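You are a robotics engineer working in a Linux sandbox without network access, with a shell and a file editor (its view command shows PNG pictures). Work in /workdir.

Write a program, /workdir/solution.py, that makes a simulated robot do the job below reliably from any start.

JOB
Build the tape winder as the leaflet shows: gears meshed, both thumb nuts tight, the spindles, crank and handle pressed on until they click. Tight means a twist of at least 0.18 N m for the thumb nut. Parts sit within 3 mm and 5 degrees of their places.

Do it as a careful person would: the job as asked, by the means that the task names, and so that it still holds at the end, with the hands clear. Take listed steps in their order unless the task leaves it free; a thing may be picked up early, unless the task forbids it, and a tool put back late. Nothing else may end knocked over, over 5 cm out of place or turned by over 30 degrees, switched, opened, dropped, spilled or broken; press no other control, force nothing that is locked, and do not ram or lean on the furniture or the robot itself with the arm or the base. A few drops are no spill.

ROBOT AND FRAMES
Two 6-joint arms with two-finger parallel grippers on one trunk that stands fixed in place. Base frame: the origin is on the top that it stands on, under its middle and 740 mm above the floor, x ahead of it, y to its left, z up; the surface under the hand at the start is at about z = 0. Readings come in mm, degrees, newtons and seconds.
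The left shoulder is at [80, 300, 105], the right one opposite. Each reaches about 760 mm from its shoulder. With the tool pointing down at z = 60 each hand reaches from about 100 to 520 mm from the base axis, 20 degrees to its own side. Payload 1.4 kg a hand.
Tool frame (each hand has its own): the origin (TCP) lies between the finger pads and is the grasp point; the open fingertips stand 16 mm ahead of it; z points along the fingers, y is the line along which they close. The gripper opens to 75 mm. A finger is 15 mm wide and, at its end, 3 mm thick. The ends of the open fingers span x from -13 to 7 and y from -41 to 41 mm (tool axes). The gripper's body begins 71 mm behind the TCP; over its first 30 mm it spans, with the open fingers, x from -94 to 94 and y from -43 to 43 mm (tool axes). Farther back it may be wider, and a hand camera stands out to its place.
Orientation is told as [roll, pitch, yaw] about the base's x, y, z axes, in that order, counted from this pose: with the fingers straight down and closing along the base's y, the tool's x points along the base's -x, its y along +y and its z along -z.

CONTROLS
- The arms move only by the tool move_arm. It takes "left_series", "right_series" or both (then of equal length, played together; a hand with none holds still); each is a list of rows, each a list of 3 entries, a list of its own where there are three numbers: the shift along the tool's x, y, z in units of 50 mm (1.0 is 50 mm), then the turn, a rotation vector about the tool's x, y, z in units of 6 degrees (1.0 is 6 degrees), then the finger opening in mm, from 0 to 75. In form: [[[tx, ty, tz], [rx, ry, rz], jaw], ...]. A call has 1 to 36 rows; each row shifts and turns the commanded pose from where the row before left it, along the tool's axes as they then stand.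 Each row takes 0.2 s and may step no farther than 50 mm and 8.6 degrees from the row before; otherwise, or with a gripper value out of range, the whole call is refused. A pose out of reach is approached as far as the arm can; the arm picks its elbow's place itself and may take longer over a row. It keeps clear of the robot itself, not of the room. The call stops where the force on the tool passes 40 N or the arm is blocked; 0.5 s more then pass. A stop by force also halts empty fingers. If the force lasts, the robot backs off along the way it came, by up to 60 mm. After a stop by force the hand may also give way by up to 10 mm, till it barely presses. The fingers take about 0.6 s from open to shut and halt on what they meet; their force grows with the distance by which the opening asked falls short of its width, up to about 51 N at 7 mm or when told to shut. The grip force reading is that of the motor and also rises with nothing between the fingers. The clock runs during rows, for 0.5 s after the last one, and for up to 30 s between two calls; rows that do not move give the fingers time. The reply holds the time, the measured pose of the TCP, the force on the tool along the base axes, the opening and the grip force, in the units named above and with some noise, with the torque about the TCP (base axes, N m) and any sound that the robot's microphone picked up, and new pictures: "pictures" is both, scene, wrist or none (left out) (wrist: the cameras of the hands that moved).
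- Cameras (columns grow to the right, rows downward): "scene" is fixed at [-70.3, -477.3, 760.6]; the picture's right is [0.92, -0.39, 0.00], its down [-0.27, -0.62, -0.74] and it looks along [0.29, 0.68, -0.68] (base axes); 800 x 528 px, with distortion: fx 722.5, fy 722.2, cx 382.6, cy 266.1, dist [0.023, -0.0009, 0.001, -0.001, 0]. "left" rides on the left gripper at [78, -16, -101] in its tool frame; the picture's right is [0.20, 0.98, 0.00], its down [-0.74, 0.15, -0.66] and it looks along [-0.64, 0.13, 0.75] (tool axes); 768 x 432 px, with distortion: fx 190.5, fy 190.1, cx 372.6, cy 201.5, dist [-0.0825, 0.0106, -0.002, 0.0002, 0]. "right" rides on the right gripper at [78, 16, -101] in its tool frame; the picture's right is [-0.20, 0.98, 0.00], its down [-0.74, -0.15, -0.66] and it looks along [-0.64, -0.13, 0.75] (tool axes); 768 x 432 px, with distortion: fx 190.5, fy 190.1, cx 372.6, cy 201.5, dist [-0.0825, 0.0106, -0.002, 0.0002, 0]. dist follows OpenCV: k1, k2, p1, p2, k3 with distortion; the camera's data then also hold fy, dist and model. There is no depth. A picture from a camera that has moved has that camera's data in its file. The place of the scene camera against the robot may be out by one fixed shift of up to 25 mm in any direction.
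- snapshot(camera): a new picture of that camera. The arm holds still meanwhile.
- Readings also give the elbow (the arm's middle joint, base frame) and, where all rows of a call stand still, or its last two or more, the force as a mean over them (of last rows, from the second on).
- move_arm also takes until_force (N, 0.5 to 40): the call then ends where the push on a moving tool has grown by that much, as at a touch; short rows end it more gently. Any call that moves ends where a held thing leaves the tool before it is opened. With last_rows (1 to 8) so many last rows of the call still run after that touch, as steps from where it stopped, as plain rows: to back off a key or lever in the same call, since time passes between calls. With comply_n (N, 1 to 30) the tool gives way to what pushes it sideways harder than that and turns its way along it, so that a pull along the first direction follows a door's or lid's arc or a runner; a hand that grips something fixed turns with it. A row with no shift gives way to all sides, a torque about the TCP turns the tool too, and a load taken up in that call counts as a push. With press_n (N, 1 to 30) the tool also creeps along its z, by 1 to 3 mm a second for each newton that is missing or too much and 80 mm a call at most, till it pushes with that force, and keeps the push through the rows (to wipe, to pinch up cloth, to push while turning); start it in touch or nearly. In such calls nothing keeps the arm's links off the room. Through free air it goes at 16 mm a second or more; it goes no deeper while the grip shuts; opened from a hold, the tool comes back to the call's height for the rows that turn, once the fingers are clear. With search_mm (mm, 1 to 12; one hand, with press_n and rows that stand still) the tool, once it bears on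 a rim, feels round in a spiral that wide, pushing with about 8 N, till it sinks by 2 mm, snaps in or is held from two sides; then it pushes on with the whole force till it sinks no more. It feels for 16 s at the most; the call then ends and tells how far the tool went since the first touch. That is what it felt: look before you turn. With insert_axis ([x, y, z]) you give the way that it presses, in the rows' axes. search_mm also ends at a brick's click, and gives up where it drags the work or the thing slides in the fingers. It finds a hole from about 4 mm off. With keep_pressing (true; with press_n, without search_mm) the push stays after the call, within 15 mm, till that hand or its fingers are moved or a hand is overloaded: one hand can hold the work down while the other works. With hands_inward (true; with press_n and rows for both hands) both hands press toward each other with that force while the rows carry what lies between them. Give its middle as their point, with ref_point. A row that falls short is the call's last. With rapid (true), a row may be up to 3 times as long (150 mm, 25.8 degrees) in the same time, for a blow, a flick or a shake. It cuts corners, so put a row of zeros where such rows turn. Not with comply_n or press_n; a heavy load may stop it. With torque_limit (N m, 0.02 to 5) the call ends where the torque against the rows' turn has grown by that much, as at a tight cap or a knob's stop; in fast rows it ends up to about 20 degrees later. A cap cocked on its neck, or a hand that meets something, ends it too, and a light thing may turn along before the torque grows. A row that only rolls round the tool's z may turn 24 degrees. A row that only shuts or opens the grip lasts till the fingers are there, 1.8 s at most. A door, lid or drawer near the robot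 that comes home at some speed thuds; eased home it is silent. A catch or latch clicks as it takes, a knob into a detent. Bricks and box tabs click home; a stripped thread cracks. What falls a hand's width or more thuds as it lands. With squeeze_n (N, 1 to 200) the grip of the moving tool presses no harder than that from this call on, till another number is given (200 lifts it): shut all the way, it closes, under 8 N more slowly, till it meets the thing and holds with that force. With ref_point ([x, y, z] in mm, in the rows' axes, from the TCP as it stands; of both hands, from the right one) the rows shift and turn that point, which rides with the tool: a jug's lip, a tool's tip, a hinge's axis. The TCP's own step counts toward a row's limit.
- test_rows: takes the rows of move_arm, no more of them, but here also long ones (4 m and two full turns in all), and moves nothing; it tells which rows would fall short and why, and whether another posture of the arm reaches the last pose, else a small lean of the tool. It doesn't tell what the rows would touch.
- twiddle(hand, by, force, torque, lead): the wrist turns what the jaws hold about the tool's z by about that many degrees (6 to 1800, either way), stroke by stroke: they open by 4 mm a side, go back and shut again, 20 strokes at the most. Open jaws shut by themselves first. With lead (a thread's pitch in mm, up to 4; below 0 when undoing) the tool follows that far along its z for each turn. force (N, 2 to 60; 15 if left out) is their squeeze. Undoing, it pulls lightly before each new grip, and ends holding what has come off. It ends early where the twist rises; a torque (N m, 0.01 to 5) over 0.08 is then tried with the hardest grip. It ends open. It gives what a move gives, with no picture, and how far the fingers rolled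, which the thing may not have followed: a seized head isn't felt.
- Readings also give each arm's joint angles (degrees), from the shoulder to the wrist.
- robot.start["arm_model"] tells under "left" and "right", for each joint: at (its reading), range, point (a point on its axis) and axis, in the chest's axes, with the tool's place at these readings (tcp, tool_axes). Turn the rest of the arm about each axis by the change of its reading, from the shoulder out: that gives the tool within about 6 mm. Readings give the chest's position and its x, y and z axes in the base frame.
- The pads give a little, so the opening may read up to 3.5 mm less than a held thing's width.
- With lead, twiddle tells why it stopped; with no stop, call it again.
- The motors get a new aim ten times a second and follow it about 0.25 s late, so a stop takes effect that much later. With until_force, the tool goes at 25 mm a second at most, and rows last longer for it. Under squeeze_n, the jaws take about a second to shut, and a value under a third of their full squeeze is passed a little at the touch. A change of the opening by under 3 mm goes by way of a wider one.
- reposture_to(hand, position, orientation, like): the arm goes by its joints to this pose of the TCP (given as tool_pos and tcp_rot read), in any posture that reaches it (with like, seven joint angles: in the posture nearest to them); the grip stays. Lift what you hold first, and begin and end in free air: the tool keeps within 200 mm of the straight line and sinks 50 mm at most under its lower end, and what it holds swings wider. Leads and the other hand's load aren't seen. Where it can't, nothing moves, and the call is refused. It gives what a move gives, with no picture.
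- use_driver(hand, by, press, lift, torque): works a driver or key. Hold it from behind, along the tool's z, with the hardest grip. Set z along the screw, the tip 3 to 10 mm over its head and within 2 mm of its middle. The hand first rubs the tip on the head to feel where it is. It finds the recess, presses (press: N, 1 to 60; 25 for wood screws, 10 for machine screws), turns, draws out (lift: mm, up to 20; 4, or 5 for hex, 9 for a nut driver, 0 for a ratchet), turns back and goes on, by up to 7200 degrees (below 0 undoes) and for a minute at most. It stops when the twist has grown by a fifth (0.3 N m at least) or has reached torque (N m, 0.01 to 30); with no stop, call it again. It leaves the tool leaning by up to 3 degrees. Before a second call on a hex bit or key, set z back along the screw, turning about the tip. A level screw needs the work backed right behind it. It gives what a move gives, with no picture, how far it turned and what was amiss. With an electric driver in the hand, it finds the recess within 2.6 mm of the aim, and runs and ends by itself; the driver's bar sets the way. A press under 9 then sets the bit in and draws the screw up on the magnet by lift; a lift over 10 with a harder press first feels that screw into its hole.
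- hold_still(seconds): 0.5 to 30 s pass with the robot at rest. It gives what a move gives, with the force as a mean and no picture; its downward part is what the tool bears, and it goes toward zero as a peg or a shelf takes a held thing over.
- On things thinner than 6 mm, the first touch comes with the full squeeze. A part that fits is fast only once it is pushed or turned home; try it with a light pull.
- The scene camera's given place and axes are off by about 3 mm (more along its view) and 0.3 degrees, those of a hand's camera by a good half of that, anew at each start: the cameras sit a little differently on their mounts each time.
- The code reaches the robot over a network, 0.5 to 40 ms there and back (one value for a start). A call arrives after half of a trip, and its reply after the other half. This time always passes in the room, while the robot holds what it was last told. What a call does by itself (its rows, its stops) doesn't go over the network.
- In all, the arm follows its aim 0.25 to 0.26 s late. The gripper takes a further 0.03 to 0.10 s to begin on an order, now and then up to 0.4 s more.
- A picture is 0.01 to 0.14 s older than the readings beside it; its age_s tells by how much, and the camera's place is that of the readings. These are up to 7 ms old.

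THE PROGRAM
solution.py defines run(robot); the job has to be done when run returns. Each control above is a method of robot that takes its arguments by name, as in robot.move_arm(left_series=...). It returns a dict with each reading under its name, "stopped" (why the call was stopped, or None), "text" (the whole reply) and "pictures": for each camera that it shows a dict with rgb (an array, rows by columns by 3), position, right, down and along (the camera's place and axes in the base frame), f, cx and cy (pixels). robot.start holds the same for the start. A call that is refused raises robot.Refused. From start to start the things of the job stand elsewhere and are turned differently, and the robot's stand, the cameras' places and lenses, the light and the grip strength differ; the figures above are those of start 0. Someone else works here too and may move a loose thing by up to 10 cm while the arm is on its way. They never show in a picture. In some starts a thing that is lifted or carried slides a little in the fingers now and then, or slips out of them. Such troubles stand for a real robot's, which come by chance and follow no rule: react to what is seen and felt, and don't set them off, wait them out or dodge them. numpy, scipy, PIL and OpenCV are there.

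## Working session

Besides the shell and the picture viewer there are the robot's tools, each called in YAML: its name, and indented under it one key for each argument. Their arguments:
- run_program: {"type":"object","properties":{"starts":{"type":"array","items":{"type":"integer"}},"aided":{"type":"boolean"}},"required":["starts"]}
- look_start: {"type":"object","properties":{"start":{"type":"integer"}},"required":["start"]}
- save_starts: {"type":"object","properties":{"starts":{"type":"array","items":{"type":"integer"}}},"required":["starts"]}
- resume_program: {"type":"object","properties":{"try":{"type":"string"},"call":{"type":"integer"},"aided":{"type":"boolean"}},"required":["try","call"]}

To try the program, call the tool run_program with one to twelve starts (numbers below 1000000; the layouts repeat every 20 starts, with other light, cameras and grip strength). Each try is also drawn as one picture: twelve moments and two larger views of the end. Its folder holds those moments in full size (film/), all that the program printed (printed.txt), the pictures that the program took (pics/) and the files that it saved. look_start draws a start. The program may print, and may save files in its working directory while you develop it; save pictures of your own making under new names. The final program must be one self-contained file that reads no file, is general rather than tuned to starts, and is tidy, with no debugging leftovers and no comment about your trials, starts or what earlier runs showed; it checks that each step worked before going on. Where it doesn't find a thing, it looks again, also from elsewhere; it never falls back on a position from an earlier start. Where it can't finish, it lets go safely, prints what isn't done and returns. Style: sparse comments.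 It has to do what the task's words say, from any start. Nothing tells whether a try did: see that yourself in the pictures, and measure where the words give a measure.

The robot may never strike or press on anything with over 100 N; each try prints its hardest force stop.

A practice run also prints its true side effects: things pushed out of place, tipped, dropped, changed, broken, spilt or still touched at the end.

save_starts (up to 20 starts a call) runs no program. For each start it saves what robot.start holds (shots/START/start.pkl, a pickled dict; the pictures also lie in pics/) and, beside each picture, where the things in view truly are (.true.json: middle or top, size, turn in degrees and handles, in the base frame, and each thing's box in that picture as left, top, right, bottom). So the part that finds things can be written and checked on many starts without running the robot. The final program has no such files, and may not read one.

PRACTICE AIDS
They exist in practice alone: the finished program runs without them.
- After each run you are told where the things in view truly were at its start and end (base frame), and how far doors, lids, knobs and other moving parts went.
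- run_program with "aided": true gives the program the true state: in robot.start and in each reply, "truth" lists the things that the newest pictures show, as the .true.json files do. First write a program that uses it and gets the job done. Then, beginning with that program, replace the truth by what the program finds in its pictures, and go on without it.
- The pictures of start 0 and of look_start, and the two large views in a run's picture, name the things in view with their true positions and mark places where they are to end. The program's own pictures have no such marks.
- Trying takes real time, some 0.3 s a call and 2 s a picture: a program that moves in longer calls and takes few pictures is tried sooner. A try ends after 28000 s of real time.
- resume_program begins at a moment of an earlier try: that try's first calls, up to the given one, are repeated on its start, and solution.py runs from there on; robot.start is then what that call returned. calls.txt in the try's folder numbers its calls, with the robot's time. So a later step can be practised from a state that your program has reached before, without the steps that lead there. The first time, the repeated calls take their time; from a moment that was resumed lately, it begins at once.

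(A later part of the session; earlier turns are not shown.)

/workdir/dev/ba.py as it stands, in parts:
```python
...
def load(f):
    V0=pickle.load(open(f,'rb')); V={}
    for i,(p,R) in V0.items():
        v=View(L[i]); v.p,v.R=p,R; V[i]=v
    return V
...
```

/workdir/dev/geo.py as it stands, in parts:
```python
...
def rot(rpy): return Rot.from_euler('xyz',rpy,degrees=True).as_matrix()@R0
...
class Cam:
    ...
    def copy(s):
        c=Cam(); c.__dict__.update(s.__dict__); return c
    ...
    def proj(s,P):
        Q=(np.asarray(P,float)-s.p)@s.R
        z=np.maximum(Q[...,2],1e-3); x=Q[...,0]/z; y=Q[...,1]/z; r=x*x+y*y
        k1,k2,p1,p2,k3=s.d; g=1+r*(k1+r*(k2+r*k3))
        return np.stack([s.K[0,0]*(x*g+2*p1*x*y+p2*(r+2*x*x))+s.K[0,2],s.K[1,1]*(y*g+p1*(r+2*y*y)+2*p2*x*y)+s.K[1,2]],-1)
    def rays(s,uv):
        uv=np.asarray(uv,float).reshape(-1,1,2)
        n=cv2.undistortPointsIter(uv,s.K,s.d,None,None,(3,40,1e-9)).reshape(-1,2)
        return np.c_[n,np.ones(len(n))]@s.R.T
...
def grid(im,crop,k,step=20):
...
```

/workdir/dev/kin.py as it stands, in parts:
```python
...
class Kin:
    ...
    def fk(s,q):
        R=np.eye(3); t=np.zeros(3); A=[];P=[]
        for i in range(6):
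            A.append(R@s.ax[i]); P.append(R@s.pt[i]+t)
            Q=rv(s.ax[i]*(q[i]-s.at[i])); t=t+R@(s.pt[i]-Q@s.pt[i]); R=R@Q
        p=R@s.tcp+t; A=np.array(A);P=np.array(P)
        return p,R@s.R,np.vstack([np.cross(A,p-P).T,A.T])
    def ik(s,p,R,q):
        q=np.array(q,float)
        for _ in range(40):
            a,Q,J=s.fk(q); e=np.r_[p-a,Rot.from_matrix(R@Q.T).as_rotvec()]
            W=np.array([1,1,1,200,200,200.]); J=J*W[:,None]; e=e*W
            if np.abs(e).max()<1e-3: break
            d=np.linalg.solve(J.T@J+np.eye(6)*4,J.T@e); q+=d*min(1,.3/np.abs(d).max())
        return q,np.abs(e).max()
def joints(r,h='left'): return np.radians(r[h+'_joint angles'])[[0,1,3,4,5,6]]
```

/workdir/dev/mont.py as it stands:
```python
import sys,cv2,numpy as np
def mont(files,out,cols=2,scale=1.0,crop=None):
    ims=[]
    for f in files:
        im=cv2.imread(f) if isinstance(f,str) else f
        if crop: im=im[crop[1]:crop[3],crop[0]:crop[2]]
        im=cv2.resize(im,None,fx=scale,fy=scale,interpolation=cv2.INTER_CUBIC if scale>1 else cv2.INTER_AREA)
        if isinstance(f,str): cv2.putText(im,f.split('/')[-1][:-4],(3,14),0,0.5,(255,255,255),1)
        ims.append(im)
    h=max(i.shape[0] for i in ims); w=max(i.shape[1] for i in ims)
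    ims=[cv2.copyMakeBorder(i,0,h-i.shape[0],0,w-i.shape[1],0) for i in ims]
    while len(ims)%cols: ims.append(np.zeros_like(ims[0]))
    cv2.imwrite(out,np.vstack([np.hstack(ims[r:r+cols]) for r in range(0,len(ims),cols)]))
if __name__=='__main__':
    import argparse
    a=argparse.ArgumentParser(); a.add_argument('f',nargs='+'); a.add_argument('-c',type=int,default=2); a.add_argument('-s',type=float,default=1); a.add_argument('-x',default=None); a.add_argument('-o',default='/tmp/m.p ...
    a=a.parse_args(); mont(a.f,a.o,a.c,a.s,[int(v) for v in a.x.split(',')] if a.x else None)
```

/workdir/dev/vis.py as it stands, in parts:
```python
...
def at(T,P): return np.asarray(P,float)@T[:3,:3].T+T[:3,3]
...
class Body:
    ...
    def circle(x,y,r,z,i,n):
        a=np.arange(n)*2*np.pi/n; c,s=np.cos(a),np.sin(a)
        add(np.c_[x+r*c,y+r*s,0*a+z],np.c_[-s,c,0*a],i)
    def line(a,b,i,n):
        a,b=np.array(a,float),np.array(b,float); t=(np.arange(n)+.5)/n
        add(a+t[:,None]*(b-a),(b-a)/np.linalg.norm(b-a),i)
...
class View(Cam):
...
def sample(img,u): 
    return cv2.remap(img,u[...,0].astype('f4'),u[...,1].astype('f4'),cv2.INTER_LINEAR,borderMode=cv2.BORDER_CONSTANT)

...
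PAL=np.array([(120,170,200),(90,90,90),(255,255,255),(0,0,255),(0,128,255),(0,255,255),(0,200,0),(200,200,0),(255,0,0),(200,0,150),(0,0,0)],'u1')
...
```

View /workdir/start0/pics/000_scene.png

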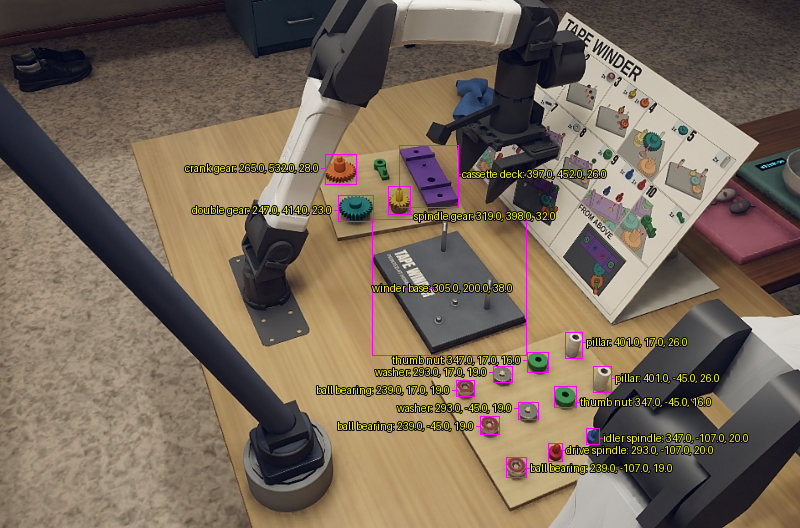

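```bash
cd /workdir; ls runs/004_start4/pics | head -8; python3 - <<'E'
import sys,pickle,cv2; sys.path.insert(0,'dev')
from mont import mont
L=pickle.load(open('runs/004_start4/log.pkl','rb'))
ims=[L[i]['pictures']['left']['rgb'][:280,:,::-1].copy() for i in (0,1,15,19,21,33,34,38)]
mont(ims,'/tmp/m.png',2,1.2)
E
```

```text
000_left.json
000_left.png
000_right.json
000_right.png
000_scene.json
000_scene.png
001_left.json
001_left.png
```

View /tmp/m.png

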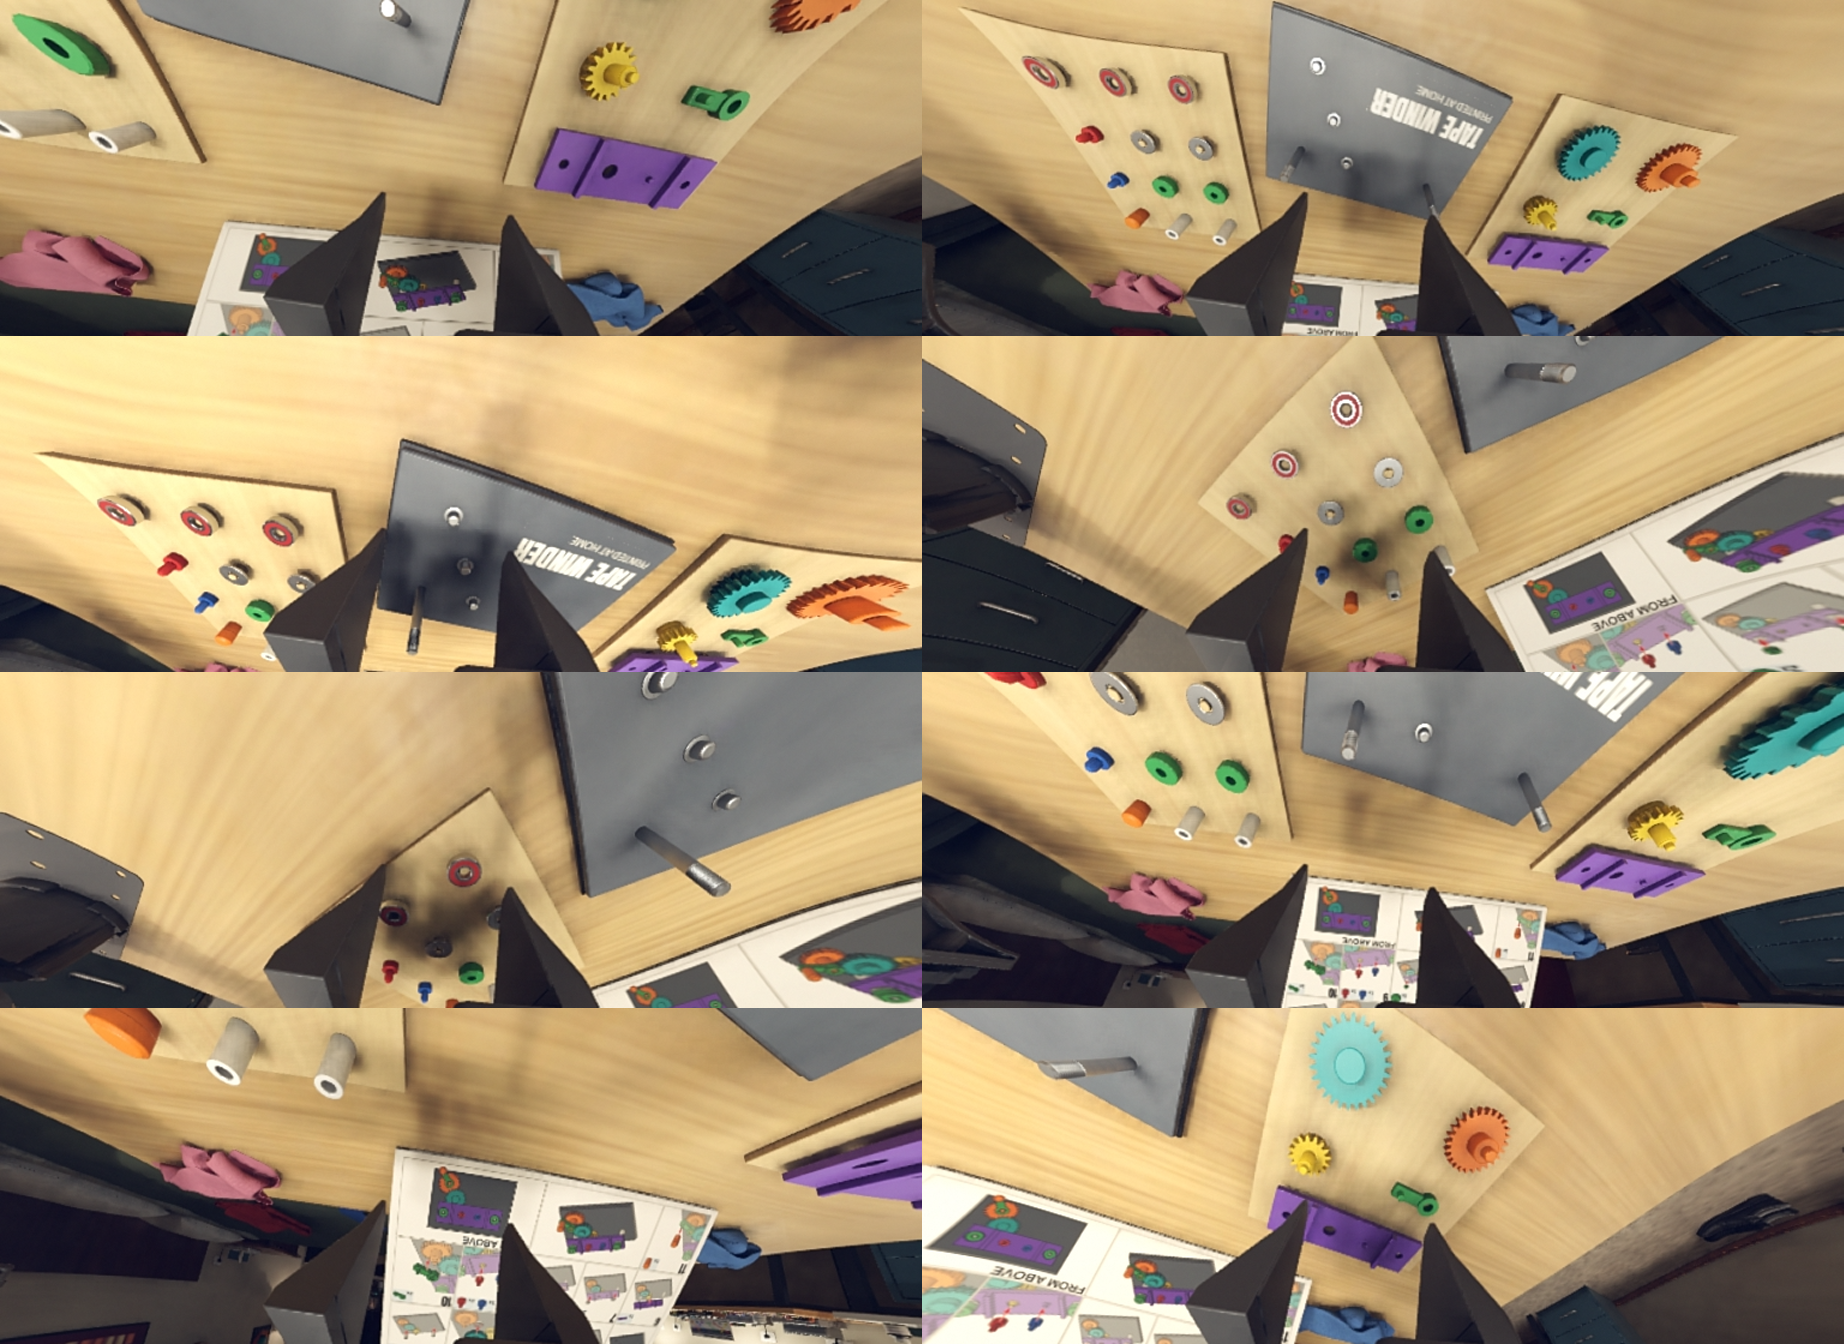

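```bash
cd /workdir; cat runs/004_start4/printed.txt | head -5; python3 - <<'E'
import sys,pickle,re; sys.path.insert(0,'dev')
from kin import *
np.set_printoptions(precision=2,suppress=True,linewidth=160)
L=pickle.load(open('runs/004_start4/log.pkl','rb')); K=Kin(L[0])
print(L[5]['text']); print([k for k in L[5]])
T={t['name']:t for t in L[0]['truth']}
X=[];Y=[];Q=[]
for l in open('runs/004_start4/printed.txt'):
    m=re.match(r'(\d+) \[(.*?)\] \[(.*?)\]',l)
    if not m: continue
    i=int(m[1]); p=np.array(m[2].split(),float); a=eval('['+m[3]+']'); r=L[i]
    q,_=K.ik(np.array(r['left_tool_pos']),rot(r['left_tcp_rot']),joints(r)); qc,e=K.ik(p,rot(a),q)
    J=K.fk(q)[2]; tau=J[:3].T@np.array(r['left_force'])/1000+J[3:].T@np.array(r['left_torque'])
    X.append(np.degrees(qc-q)); Y.append(tau); Q.append(q)
    if i<20: print(i,np.degrees(qc-q),tau)
X=np.array(X);Y=np.array(Y)
for j in range(6):
    A=np.c_[Y[:,j],np.ones(len(Y))]; c=np.linalg.lstsq(A,X[:,j],rcond=None)[0]; print(j,c,np.std(X[:,j]),np.std(X[:,j]-A@c), np.percentile(X[:,j],[10,50,90]))
E
```

```text
1 [262. 192. 140.] [0, 0, 0] [265.5, 190.8, 139.8] [-0.7, 0.1, -0.2] None
2 [282. 192. 105.] [0, 0, 0] [281.6, 189.5, 109.5] [-0.6, -0.3, 0.2] None
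3 [242. 192. 105.] [0, 0, 0] [245.5, 190.2, 105.6] [-0.5, 0.1, -0.2] None
4 [292. 152. 105.] [0, 0, -20] [289.9, 152.8, 104.9] [-0.3, 0.0, -19.5] None
5 [262. 132. 105.] [0, 0, -60] [262.9, 130.8, 103.6] [-0.5, 0.2, -59.3] None
time: 9.3
left_tool_pos: [262.9, 130.8, 103.6]
left_tcp_rot: [-0.5, 0.2, -59.3]
left_force: [1.9, -0.6, -0.6]
left_mean force: [1.68, -0.69, 0.59]
left_torque: [-0.06, 0.04, 0.05]
left_grip_width: 75.2
left_grasp_force: 0.1
left_joint angles: [42.4, 7.9, 0.0, 101.0, 71.4, 89.6, -16.9]
left_elbow: [102.8, 263.3, 366.8]
right_tool_pos: [396.5, -295.2, 119.6]
right_tcp_rot: [0.4, 2.0, -0.4]
right_force: [0.4, -0.3, -0.2]
right_mean force: [-0.05, 0.15, -0.3]
right_torque: [-0.02, 0.01, 0.03]
right_grip_width: 75.0
right_grasp_force: 0.1
right_joint angles: [0.5, 26.3, 0.0, 73.6, 82.0, 89.5, 0.9]
right_elbow: [198.1, -300.0, 343.9]
left joints allow a turn about the tool's z of: [100.0, -140.0]
chest position: [-0.1, -0.2, 105.0]
chest axes: [[1.0, 0.0, 0.0], [0.0, 1.0, 0.0], [0.0, 0.0, 1.0]]
['stopped', 'text', 'time', 'left_tool_pos', 'left_tcp_rot', 'left_force', 'left_mean force', 'left_torque', 'left_grip_width', 'left_grasp_force', 'left_joint angles', 'left_elbow', 'right_tool_pos', 'right_tcp_rot', 'right_force', 'right_mean force', 'right_torque', 'right_grip_width', 'right_grasp_force', 'right_joint angles', 'right_elbow', "left joints allow a turn about the tool's z of", 'chest position', 'chest axes', 'truth', 'pictures']
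1 [ 0.45 -0.64  0.57  0.25  0.68  0.65] [ 0.05 -0.17 -1.1  -0.84 -0.13  0.03]
2 [-0.21  0.43  0.62 -0.54  0.44 -0.41] [ 0.05 -0.39 -0.3   0.12 -0.14  0.07]
3 [ 0.27 -0.75  0.81  0.06  0.5   0.46] [-0.25 -0.41 -1.05 -0.52  0.12 -0.05]
4 [ 0.15  0.55 -0.67  0.18  0.29 -0.35] [-0.12  0.41  1.38  0.87 -0.01  0.03]
5 [ 0.27 -0.69  0.43 -0.08  0.42 -0.43] [-0.25  0.13 -0.36 -0.47  0.06 -0.01]
6 [ 0.21 -0.49  0.46 -0.02  0.42 -0.49] [ 0.21 -0.06 -0.79 -0.65 -0.15 -0.06]
7 [-0.61 -0.51  0.42  0.05  0.28 -0.61] [ 0.33 -0.21 -0.99 -0.69 -0.19 -0.03]
8 [-0.21 -0.53  0.45  0.02 -0.08  0.29] [ 0.14 -0.42 -1.18 -0.61 -0.18  0.04]
9 [-0.04 -0.22  0.26  0.25  0.07  0.36] [-0.   -0.26 -1.13 -0.74 -0.11  0.09]
10 [ 0.46 -0.07  0.11  0.23  0.17  0.66] [-0.21 -0.25 -0.61 -0.28  0.09  0.  ]
11 [ 0.24 -0.43  0.49 -0.44  0.38 -0.31] [-0.17 -0.36 -1.16 -0.72  0.11  0.04]
12 [ 0.27 -0.22  0.22 -0.09 -0.35 -0.3 ] [-0.07 -0.25 -1.01 -0.69  0.08  0.03]
13 [-0.31  0.74 -1.01  0.63 -0.5  -0.43] [ 0.24  0.32  1.31  0.79  0.07 -0.04]
14 [-0.01 -0.85  0.73 -0.18  0.6   0.39] [-0.26 -0.09 -1.08 -0.84  0.09  0.03]
15 [-0.12  0.28  0.78 -0.51  0.58  0.28] [-0.1  -0.42 -0.51  0.04 -0.02 -0.07]
16 [-0.25 -0.01  0.5  -0.32  0.48 -0.25] [ 0.19 -0.25 -0.66 -0.32 -0.26  0.14]
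17 [ 0.33 -0.56  0.72 -0.33  0.59  0.57] [-0.13 -0.34 -0.96 -0.53  0.15 -0.03]
18 [-0.34  0.51 -0.57  0.32 -0.73 -0.64] [-0.04  0.42  1.33  0.67  0.17 -0.07]
19 [ 0.29  0.82 -0.68  0.17  0.07 -0.21] [0.   0.85 1.73 1.27 0.01 0.  ]
0 [-0.65 -0.04] 0.26271493237520765 0.20589859889469883 [-0.32 -0.04  0.3 ]
1 [ 0.8  -0.09] 0.6315733294926535 0.5108944185071606 [-0.87 -0.34  0.76]
2 [-0.42  0.07] 0.5789102747879374 0.28199942904047554 [-0.67  0.43  0.74]
3 [ 0.23 -0.16] 0.3670595792109306 0.31252109941641143 [-0.6  -0.11  0.25]
4 [-0.19  0.15] 0.3309680051483645 0.3300364173915249 [-0.34  0.12  0.6 ]
5 [-1.4   0.01] 0.43403302021132734 0.4209879060343932 [-0.5  -0.22  0.58]
```

```bash
cd /workdir; python3 - <<'E'
import sys,pickle,json; sys.path.insert(0,'dev')
from vis import *
from mont import mont
L=pickle.load(open('runs/004_start4/log.pkl','rb'))
ims=[]
for i in (1,15,16,17,18,21):
    print(i,L[i]['left_grip_width'])
    ims.append(grid(L[i]['pictures']['left']['rgb'],(270,130,480,280),3))
mont(ims,'/tmp/m.png',3,1)
names=set()
for k in range(20):
    t=json.load(open(f'shots/{k}/pics/000_scene.true.json'))['things']
    names|={x['name'] for x in t}
    print(k,[(x['name'],x['centre'],x['size'],x['yaw']) for x in t if 'leaf' in x['name'] or 'sheet' in x['name']])
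print(names)
E
```

```text
1 75.2
15 75.2
16 29.8
17 10.0
18 0.0
21 74.7
0 []
1 []
2 []
3 []
4 []
5 []
6 []
7 []
8 []
9 []
10 []
11 []
12 []
13 []
14 []
15 []
16 []
17 []
18 []
19 []
{'cassette deck', 'ball bearing', 'spindle gear', 'winder base', 'pillar', 'double gear', 'idler spindle', 'crank gear', 'washer', 'drive spindle', 'thumb nut'}
```

View /tmp/m.png

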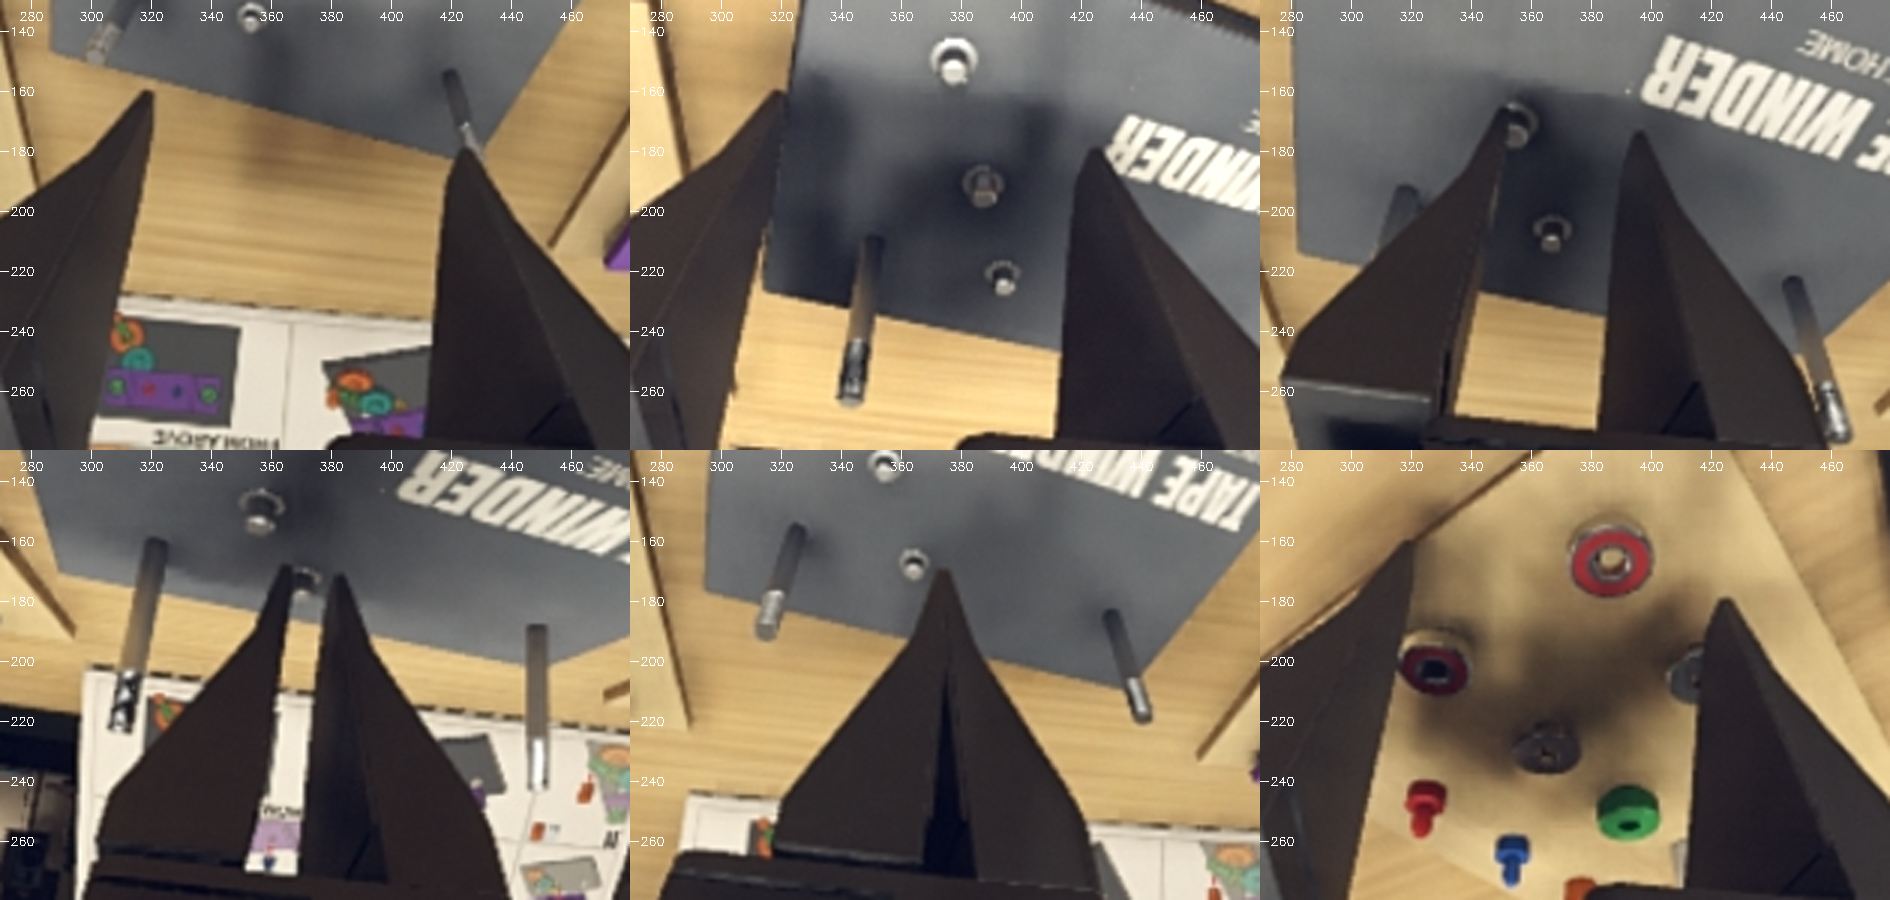

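```bash
cd /workdir; cat > /tmp/fing.py <<'E'
import sys,pickle,json; sys.path.insert(0,'dev')
from vis import *
np.set_printoptions(precision=2,suppress=True,linewidth=170)
def prof(v,A,B,nrm,n):
    # A,B tool points; nrm: tool direction pointing outside finger; returns offsets in mm along nrm
    t=(np.arange(n)+.5)/n; P=A+t[:,None]*(B-A); s=np.arange(-7,7.01,.1)
    G=P[:,None]+s[:,None]*nrm; u=v.proj(at(v.tool,G)); I=sample(v.img,u).mean(2)
    out=np.full(n,np.nan)
    for i in range(n):
        lo=I[i,:12].mean(); 
        k=np.argmax(I[i]>lo+25)
        if k<20 or k>110: continue
        hi=I[i,k+22:k+30].mean()
        if hi<60 or lo>25 or I[i,k+20:].std()>.15*hi: continue
        k=np.argmax(I[i]>(lo+hi)/2); out[i]=s[k]-.1*(I[i,k]-(lo+hi)/2)/(I[i,k]-I[i,k-1])
    return P,out
res={}
mounts=[]
for k in range(20):
    s=pickle.load(open(f'shots/{k}/start.pkl','rb'))
    for h in('left','right'):
        v=View(s,h); w=37.5
        if h=='left': mounts.append(np.r_[v.mount[:3,3],v.mount[:3,2],s['left_grip_width']])
        for sg in(-1,1):
            near=sg*(1 if h=='right' else -1)
            m=np.array([1,sg,1.])
            for name,A,B,N,n in [('out',(7,w+2,15),(7,w+7,-9),(0,1,0),8),('far',(-5,w,14),(-17,w,-10),(-1,0,0),8),('tip',(7,w+.8,16),(7,w+1.2,16),(0,0,1),1)]:
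                P,o=prof(v,np.array(A)*m,np.array(B)*m,np.array(N)*m,n); res.setdefault((name,near),[P*m,[]])[1].append(o)
print(np.array(mounts).mean(0),np.array(mounts).std(0))
for k,(P,o) in res.items():
    o=np.array(o); print(k); print(P.T); print(np.nanmedian(o,0),np.nanstd(o,0),(~np.isnan(o)).sum(0))
E
python3 /tmp/fing.py 2>&1 | grep -v Warn
```

```text
  o=np.array(o); print(k); print(P.T); print(np.nanmedian(o,0),np.nanstd(o,0),(~np.isnan(o)).sum(0))
  var = nanvar(a, axis=axis, dtype=dtype, out=out, ddof=ddof,
[  77.61  -16.02 -101.29   -0.64    0.13    0.75   75.03] [0.26 0.31 0.13 0.   0.   0.   0.12]
('out', 1)
[[ 7.    7.    7.    7.    7.    7.    7.    7.  ]
 [39.81 40.44 41.06 41.69 42.31 42.94 43.56 44.19]
 [13.5  10.5   7.5   4.5   1.5  -1.5  -4.5  -7.5 ]]
[  nan -4.26 -2.26 -2.25 -0.93 -0.68 -0.69 -0.83] [ nan 0.   1.11 1.22 1.41 1.81 1.78 1.61] [ 0  1  5 12 26 35 37 38]
('far', 1)
[[ -5.75  -7.25  -8.75 -10.25 -11.75 -13.25 -14.75 -16.25]
 [ 37.5   37.5   37.5   37.5   37.5   37.5   37.5   37.5 ]
 [ 12.5    9.5    6.5    3.5    0.5   -2.5   -5.5   -8.5 ]]
[  nan   nan -0.76  2.27  0.33  0.97  3.47  0.16] [ nan  nan 2.03 0.74 2.3  0.   0.   3.72] [0 0 3 2 2 1 1 2]
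('tip', 1)
[[ 7. ]
 [38.5]
 [16. ]]
[-3.13] [1.39] [24]
('out', -1)
[[ 7.    7.    7.    7.    7.    7.    7.    7.  ]
 [39.81 40.44 41.06 41.69 42.31 42.94 43.56 44.19]
 [13.5  10.5   7.5   4.5   1.5  -1.5  -4.5  -7.5 ]]
[ nan 4.53 1.19 0.06 0.1  0.02 0.44 0.23] [ nan 0.   1.61 1.11 1.67 1.62 1.99 1.49] [ 0  1  8 15 18 17 14 10]
('far', -1)
[[ -5.75  -7.25  -8.75 -10.25 -11.75 -13.25 -14.75 -16.25]
 [ 37.5   37.5   37.5   37.5   37.5   37.5   37.5   37.5 ]
 [ 12.5    9.5    6.5    3.5    0.5   -2.5   -5.5   -8.5 ]]
[  nan -0.69  2.68  3.35  3.28  4.09  4.52   nan] [ nan 0.   0.65 1.53 0.88 0.31 0.    nan] [0 1 3 3 2 2 1 0]
('tip', -1)
[[ 7. ]
 [38.5]
 [16. ]]
[-0.98] [1.02] [3]
```

```bash
cd /workdir; cat > /tmp/fing.py <<'E'
import sys,pickle,json; sys.path.insert(0,'dev')
from vis import *
import matplotlib; matplotlib.use('Agg'); import matplotlib.pyplot as plt
np.set_printoptions(precision=2,suppress=True,linewidth=170)
fig,ax=plt.subplots(1,3,figsize=(18,9))
for run,col in (('004_start4','r'),('004_start0','b')):
    L=pickle.load(open(f'runs/{run}/log.pkl','rb'))
    V=[View(r) for r in L if r['left_grip_width']>74]
    I=np.percentile([255*(v.rgb[120:270,250:500].astype('f4').mean(2)/255)**2 for v in V],70,axis=0)
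    I=cv2.resize(I,None,fx=8,fy=8,interpolation=cv2.INTER_LINEAR)
    thr=(np.median(I[I>60])+np.median(I[I<30]))/2
    cs=cv2.findContours((I<thr).astype('u1'),cv2.RETR_LIST,cv2.CHAIN_APPROX_NONE)[0]
    u=np.vstack([c[:,0] for c in cs]); u=(u+.5)/8-.5+[250,120]; u=u[(u[:,1]<235)&(u[:,0]>260)&(u[:,0]<490)&(u[:,1]>150)]
    M=np.mean([v.mount for v in V],0); c=V[0].copy(); c.p=M[:3,3]; c.R=M[:3,:3]; d=c.rays(u); print(c.p)
    ax[0].plot(u[:,0],-u[:,1],col+',')
    P=c.p+d*((7-c.p[0])/d[:,0])[:,None]; ax[1].plot(np.abs(P[:,1])[P[:,1]>0],P[:,2][P[:,1]>0],col+'.',ms=2); ax[1].plot(np.abs(P[:,1])[P[:,1]<0],P[:,2][P[:,1]<0],{'r':'m','b':'c'}[col]+'.',ms=2)
    for sg in(-1,1):
        P=c.p+d*((sg*37.5-c.p[1])/d[:,1])[:,None]; m=(u[:,0]>372)==(sg>0); ax[2].plot(P[m,0],P[m,2],(col if sg>0 else {'r':'m','b':'c'}[col])+'.',ms=2)
ax[1].set_xlim(25,65);ax[1].set_ylim(-40,22);ax[2].set_xlim(-45,25);ax[2].set_ylim(-45,30)
for a in ax:a.grid();a.set_aspect('equal')
plt.tight_layout();plt.savefig('/tmp/m.png',dpi=80)
E
python3 /tmp/fing.py 2>&1 | tail -5
```

```text
Traceback (most recent call last):
  File "/tmp/fing.py", line 3, in <module>
    import matplotlib; matplotlib.use('Agg'); import matplotlib.pyplot as plt
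    ^^^^^^^^^^^^^^^^^
ModuleNotFoundError: No module named 'matplotlib'
```

View /tmp/m.png

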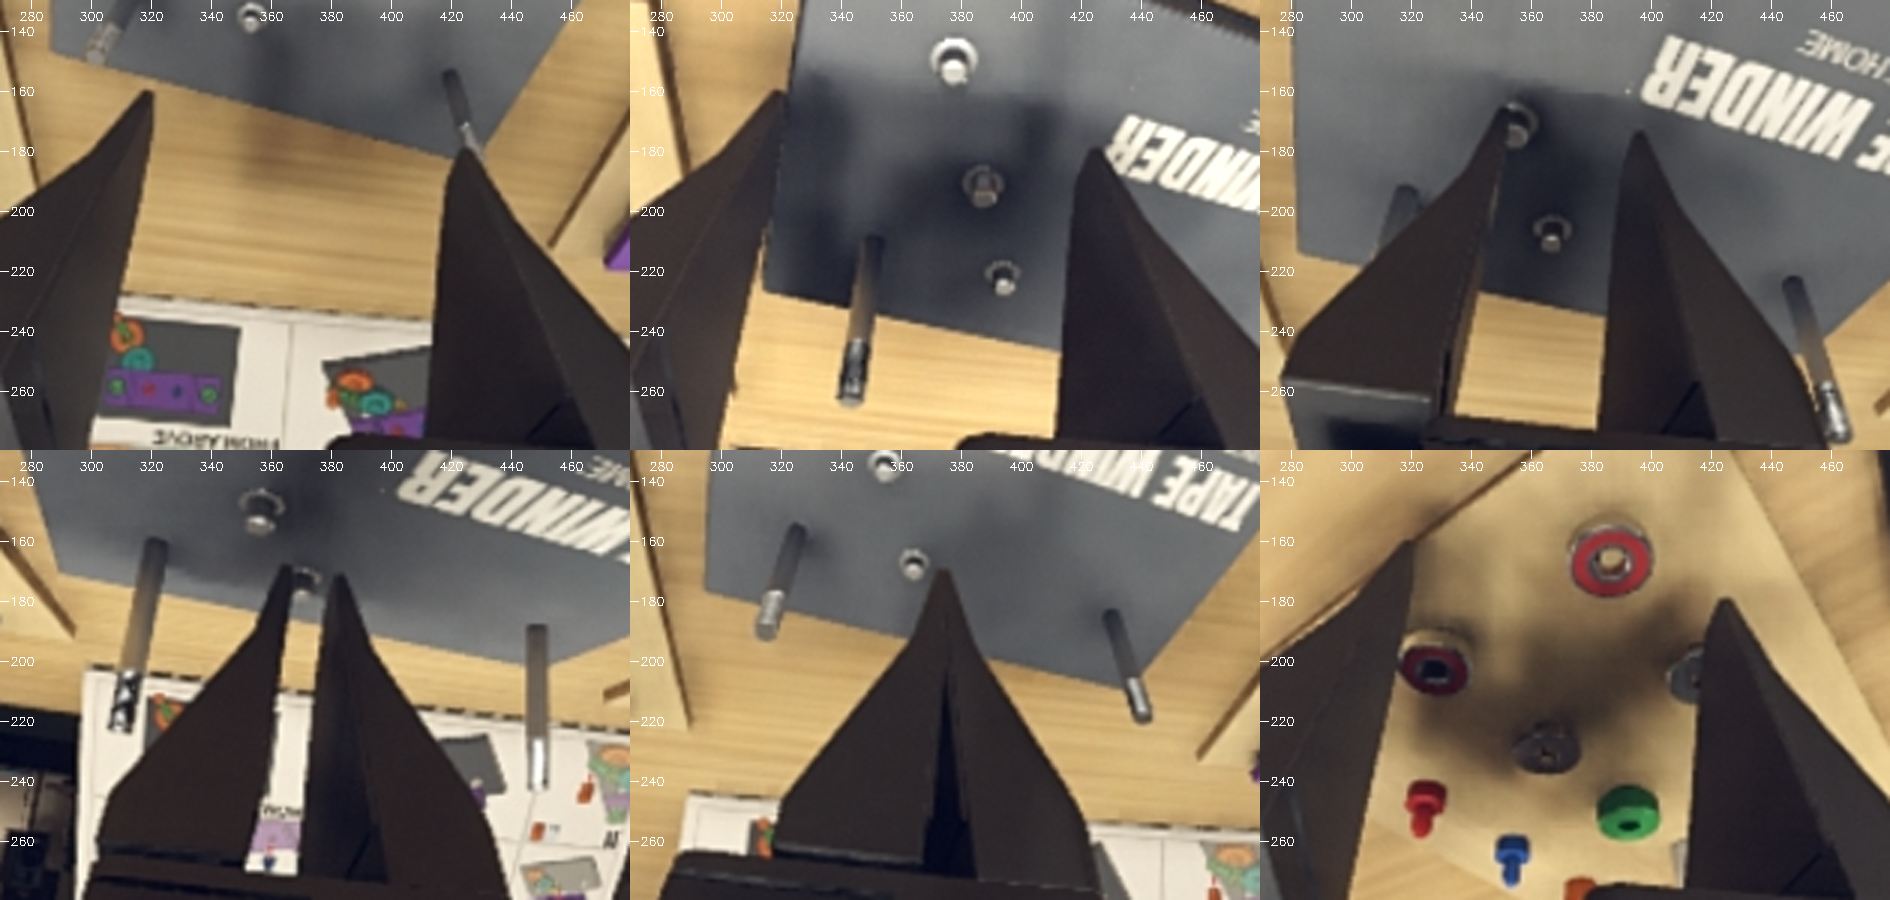

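```bash
cd /workdir; cat > dev/plot.py <<'E'
import numpy as np,cv2
def panel(series,xl,yl,k,step=5):
    W=int((xl[1]-xl[0])*k);H=int((yl[1]-yl[0])*k); im=np.full((H,W,3),255,'u1')
    for x in range(int(np.ceil(xl[0]/step))*step,int(xl[1]),step): X=int((x-xl[0])*k); cv2.line(im,(X,0),(X,H),(220,220,220)); cv2.putText(im,str(x),(X,H-3),0,.35,(0,0,0))
    for y in range(int(np.ceil(yl[0]/step))*step,int(yl[1]),step): Y=int((yl[1]-y)*k); cv2.line(im,(0,Y),(W,Y),(220,220,220)); cv2.putText(im,str(y),(0,Y),0,.35,(0,0,0))
    for x,y,c in series:
        for a,b in zip(x,y):
            if xl[0]<a<xl[1] and yl[0]<b<yl[1]: cv2.circle(im,(int((a-xl[0])*k),int((yl[1]-b)*k)),1,c,-1)
    return im
E
python3 - <<'E'
import sys,pickle,json; sys.path.insert(0,'dev')
from vis import *; from plot import panel; from mont import mont
A=[];B=[]
for run,cols in (('004_start4',[(0,0,255),(255,0,255)]),('004_start0',[(255,0,0),(200,200,0)])):
    L=pickle.load(open(f'runs/{run}/log.pkl','rb'))
    V=[View(r) for r in L if r['left_grip_width']>74]
    I=np.percentile([255*(v.rgb[120:270,250:500].astype('f4').mean(2)/255)**2 for v in V],70,axis=0)
    I=cv2.resize(I,None,fx=8,fy=8,interpolation=cv2.INTER_LINEAR)
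    thr=(np.median(I[I>60])+np.median(I[I<30]))/2
    cs=cv2.findContours((I<thr).astype('u1'),cv2.RETR_LIST,cv2.CHAIN_APPROX_NONE)[0]
    u=np.vstack([c[:,0] for c in cs]); u=(u+.5)/8-.5+[250,120]; u=u[(u[:,1]<235)&(u[:,0]>260)&(u[:,0]<490)&(u[:,1]>150)]
    M=np.mean([v.mount for v in V],0); c=V[0].copy(); c.p=M[:3,3]; c.R=M[:3,:3]; d=c.rays(u); print(c.p)
    for sg,col in zip((1,-1),cols):
        m=(u[:,0]>372)==(sg>0)
        P=c.p+d*((7-c.p[0])/d[:,0])[:,None]; A.append((np.abs(P[m,1]),P[m,2],col))
        P=c.p+d*((sg*37.5-c.p[1])/d[:,1])[:,None]; B.append((P[m,0],P[m,2],col))
mont([panel(A,(25,65),(-45,25),11),panel(B,(-45,20),(-45,25),11)],'/tmp/m.png',2)
E
```

```text
[  77.42142203  -15.90028073 -101.25069252]
[  77.66724635  -15.80641034 -101.38020153]
```

View /tmp/m.png

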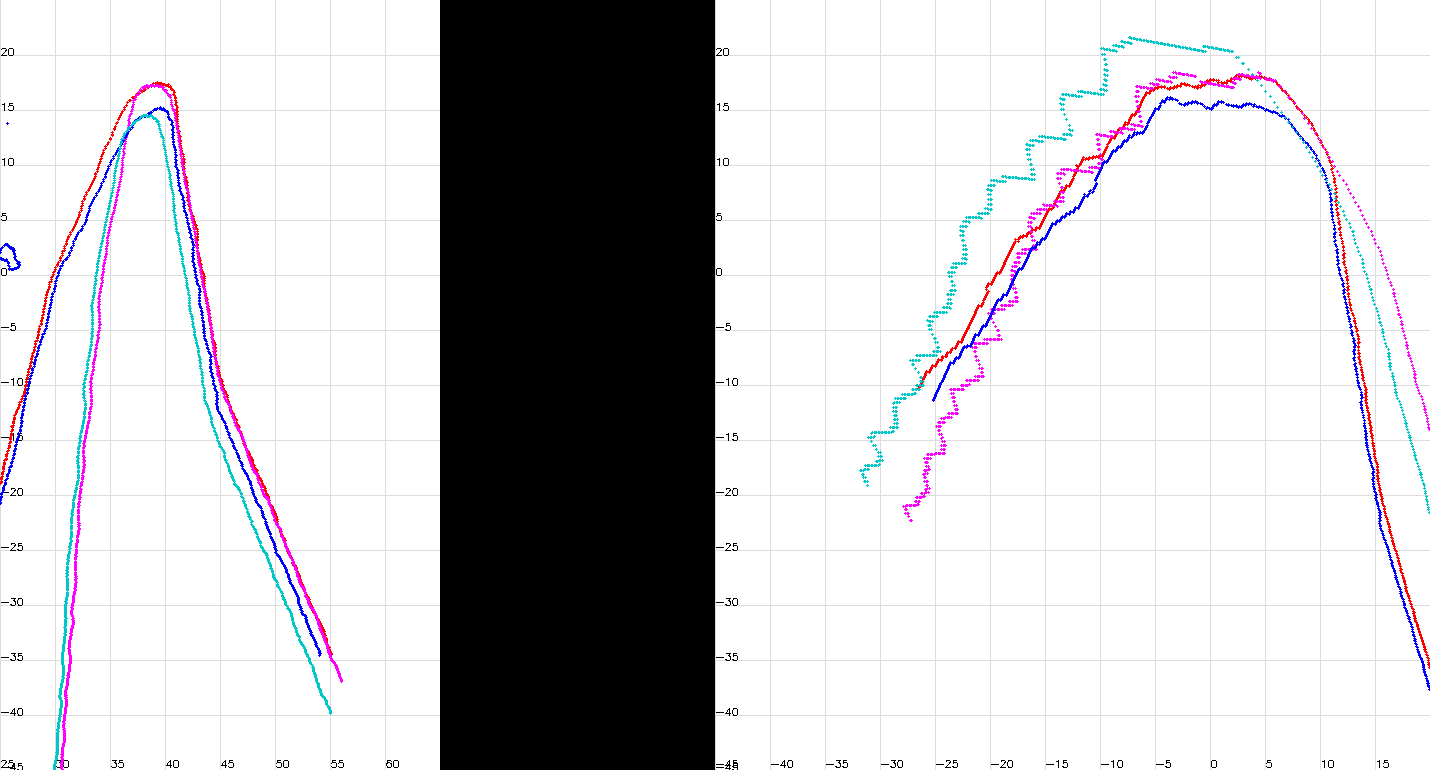

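```bash
cd /workdir; python3 - <<'E'
import sys,pickle,json; sys.path.insert(0,'dev')
from vis import *; from mont import mont
ims=[]
for run,i,c in (('004_start4',19,(230,20,490,230)),('004_start0',19,(230,20,490,230)),('004_start0',22,(230,60,490,270)),('004_start0',1,(0,0,260,210)),('004_start0',38,(250,0,510,210)),('004_start0',15,(280,60,540,270))):
    L=pickle.load(open(f'runs/{run}/log.pkl','rb')); v=View(L[i]); x0,y0,x1,y1=c
    ims+=[cv2.resize(v.rgb[y0:y1,x0:x1,::-1],None,fx=1.8,fy=1.8,interpolation=cv2.INTER_CUBIC),cv2.resize(PAL[v.cls[y0:y1,x0:x1]],None,fx=1.8,fy=1.8,interpolation=0)]
mont(ims,'/tmp/m.png',4)
E
```

```text
(no output)
```

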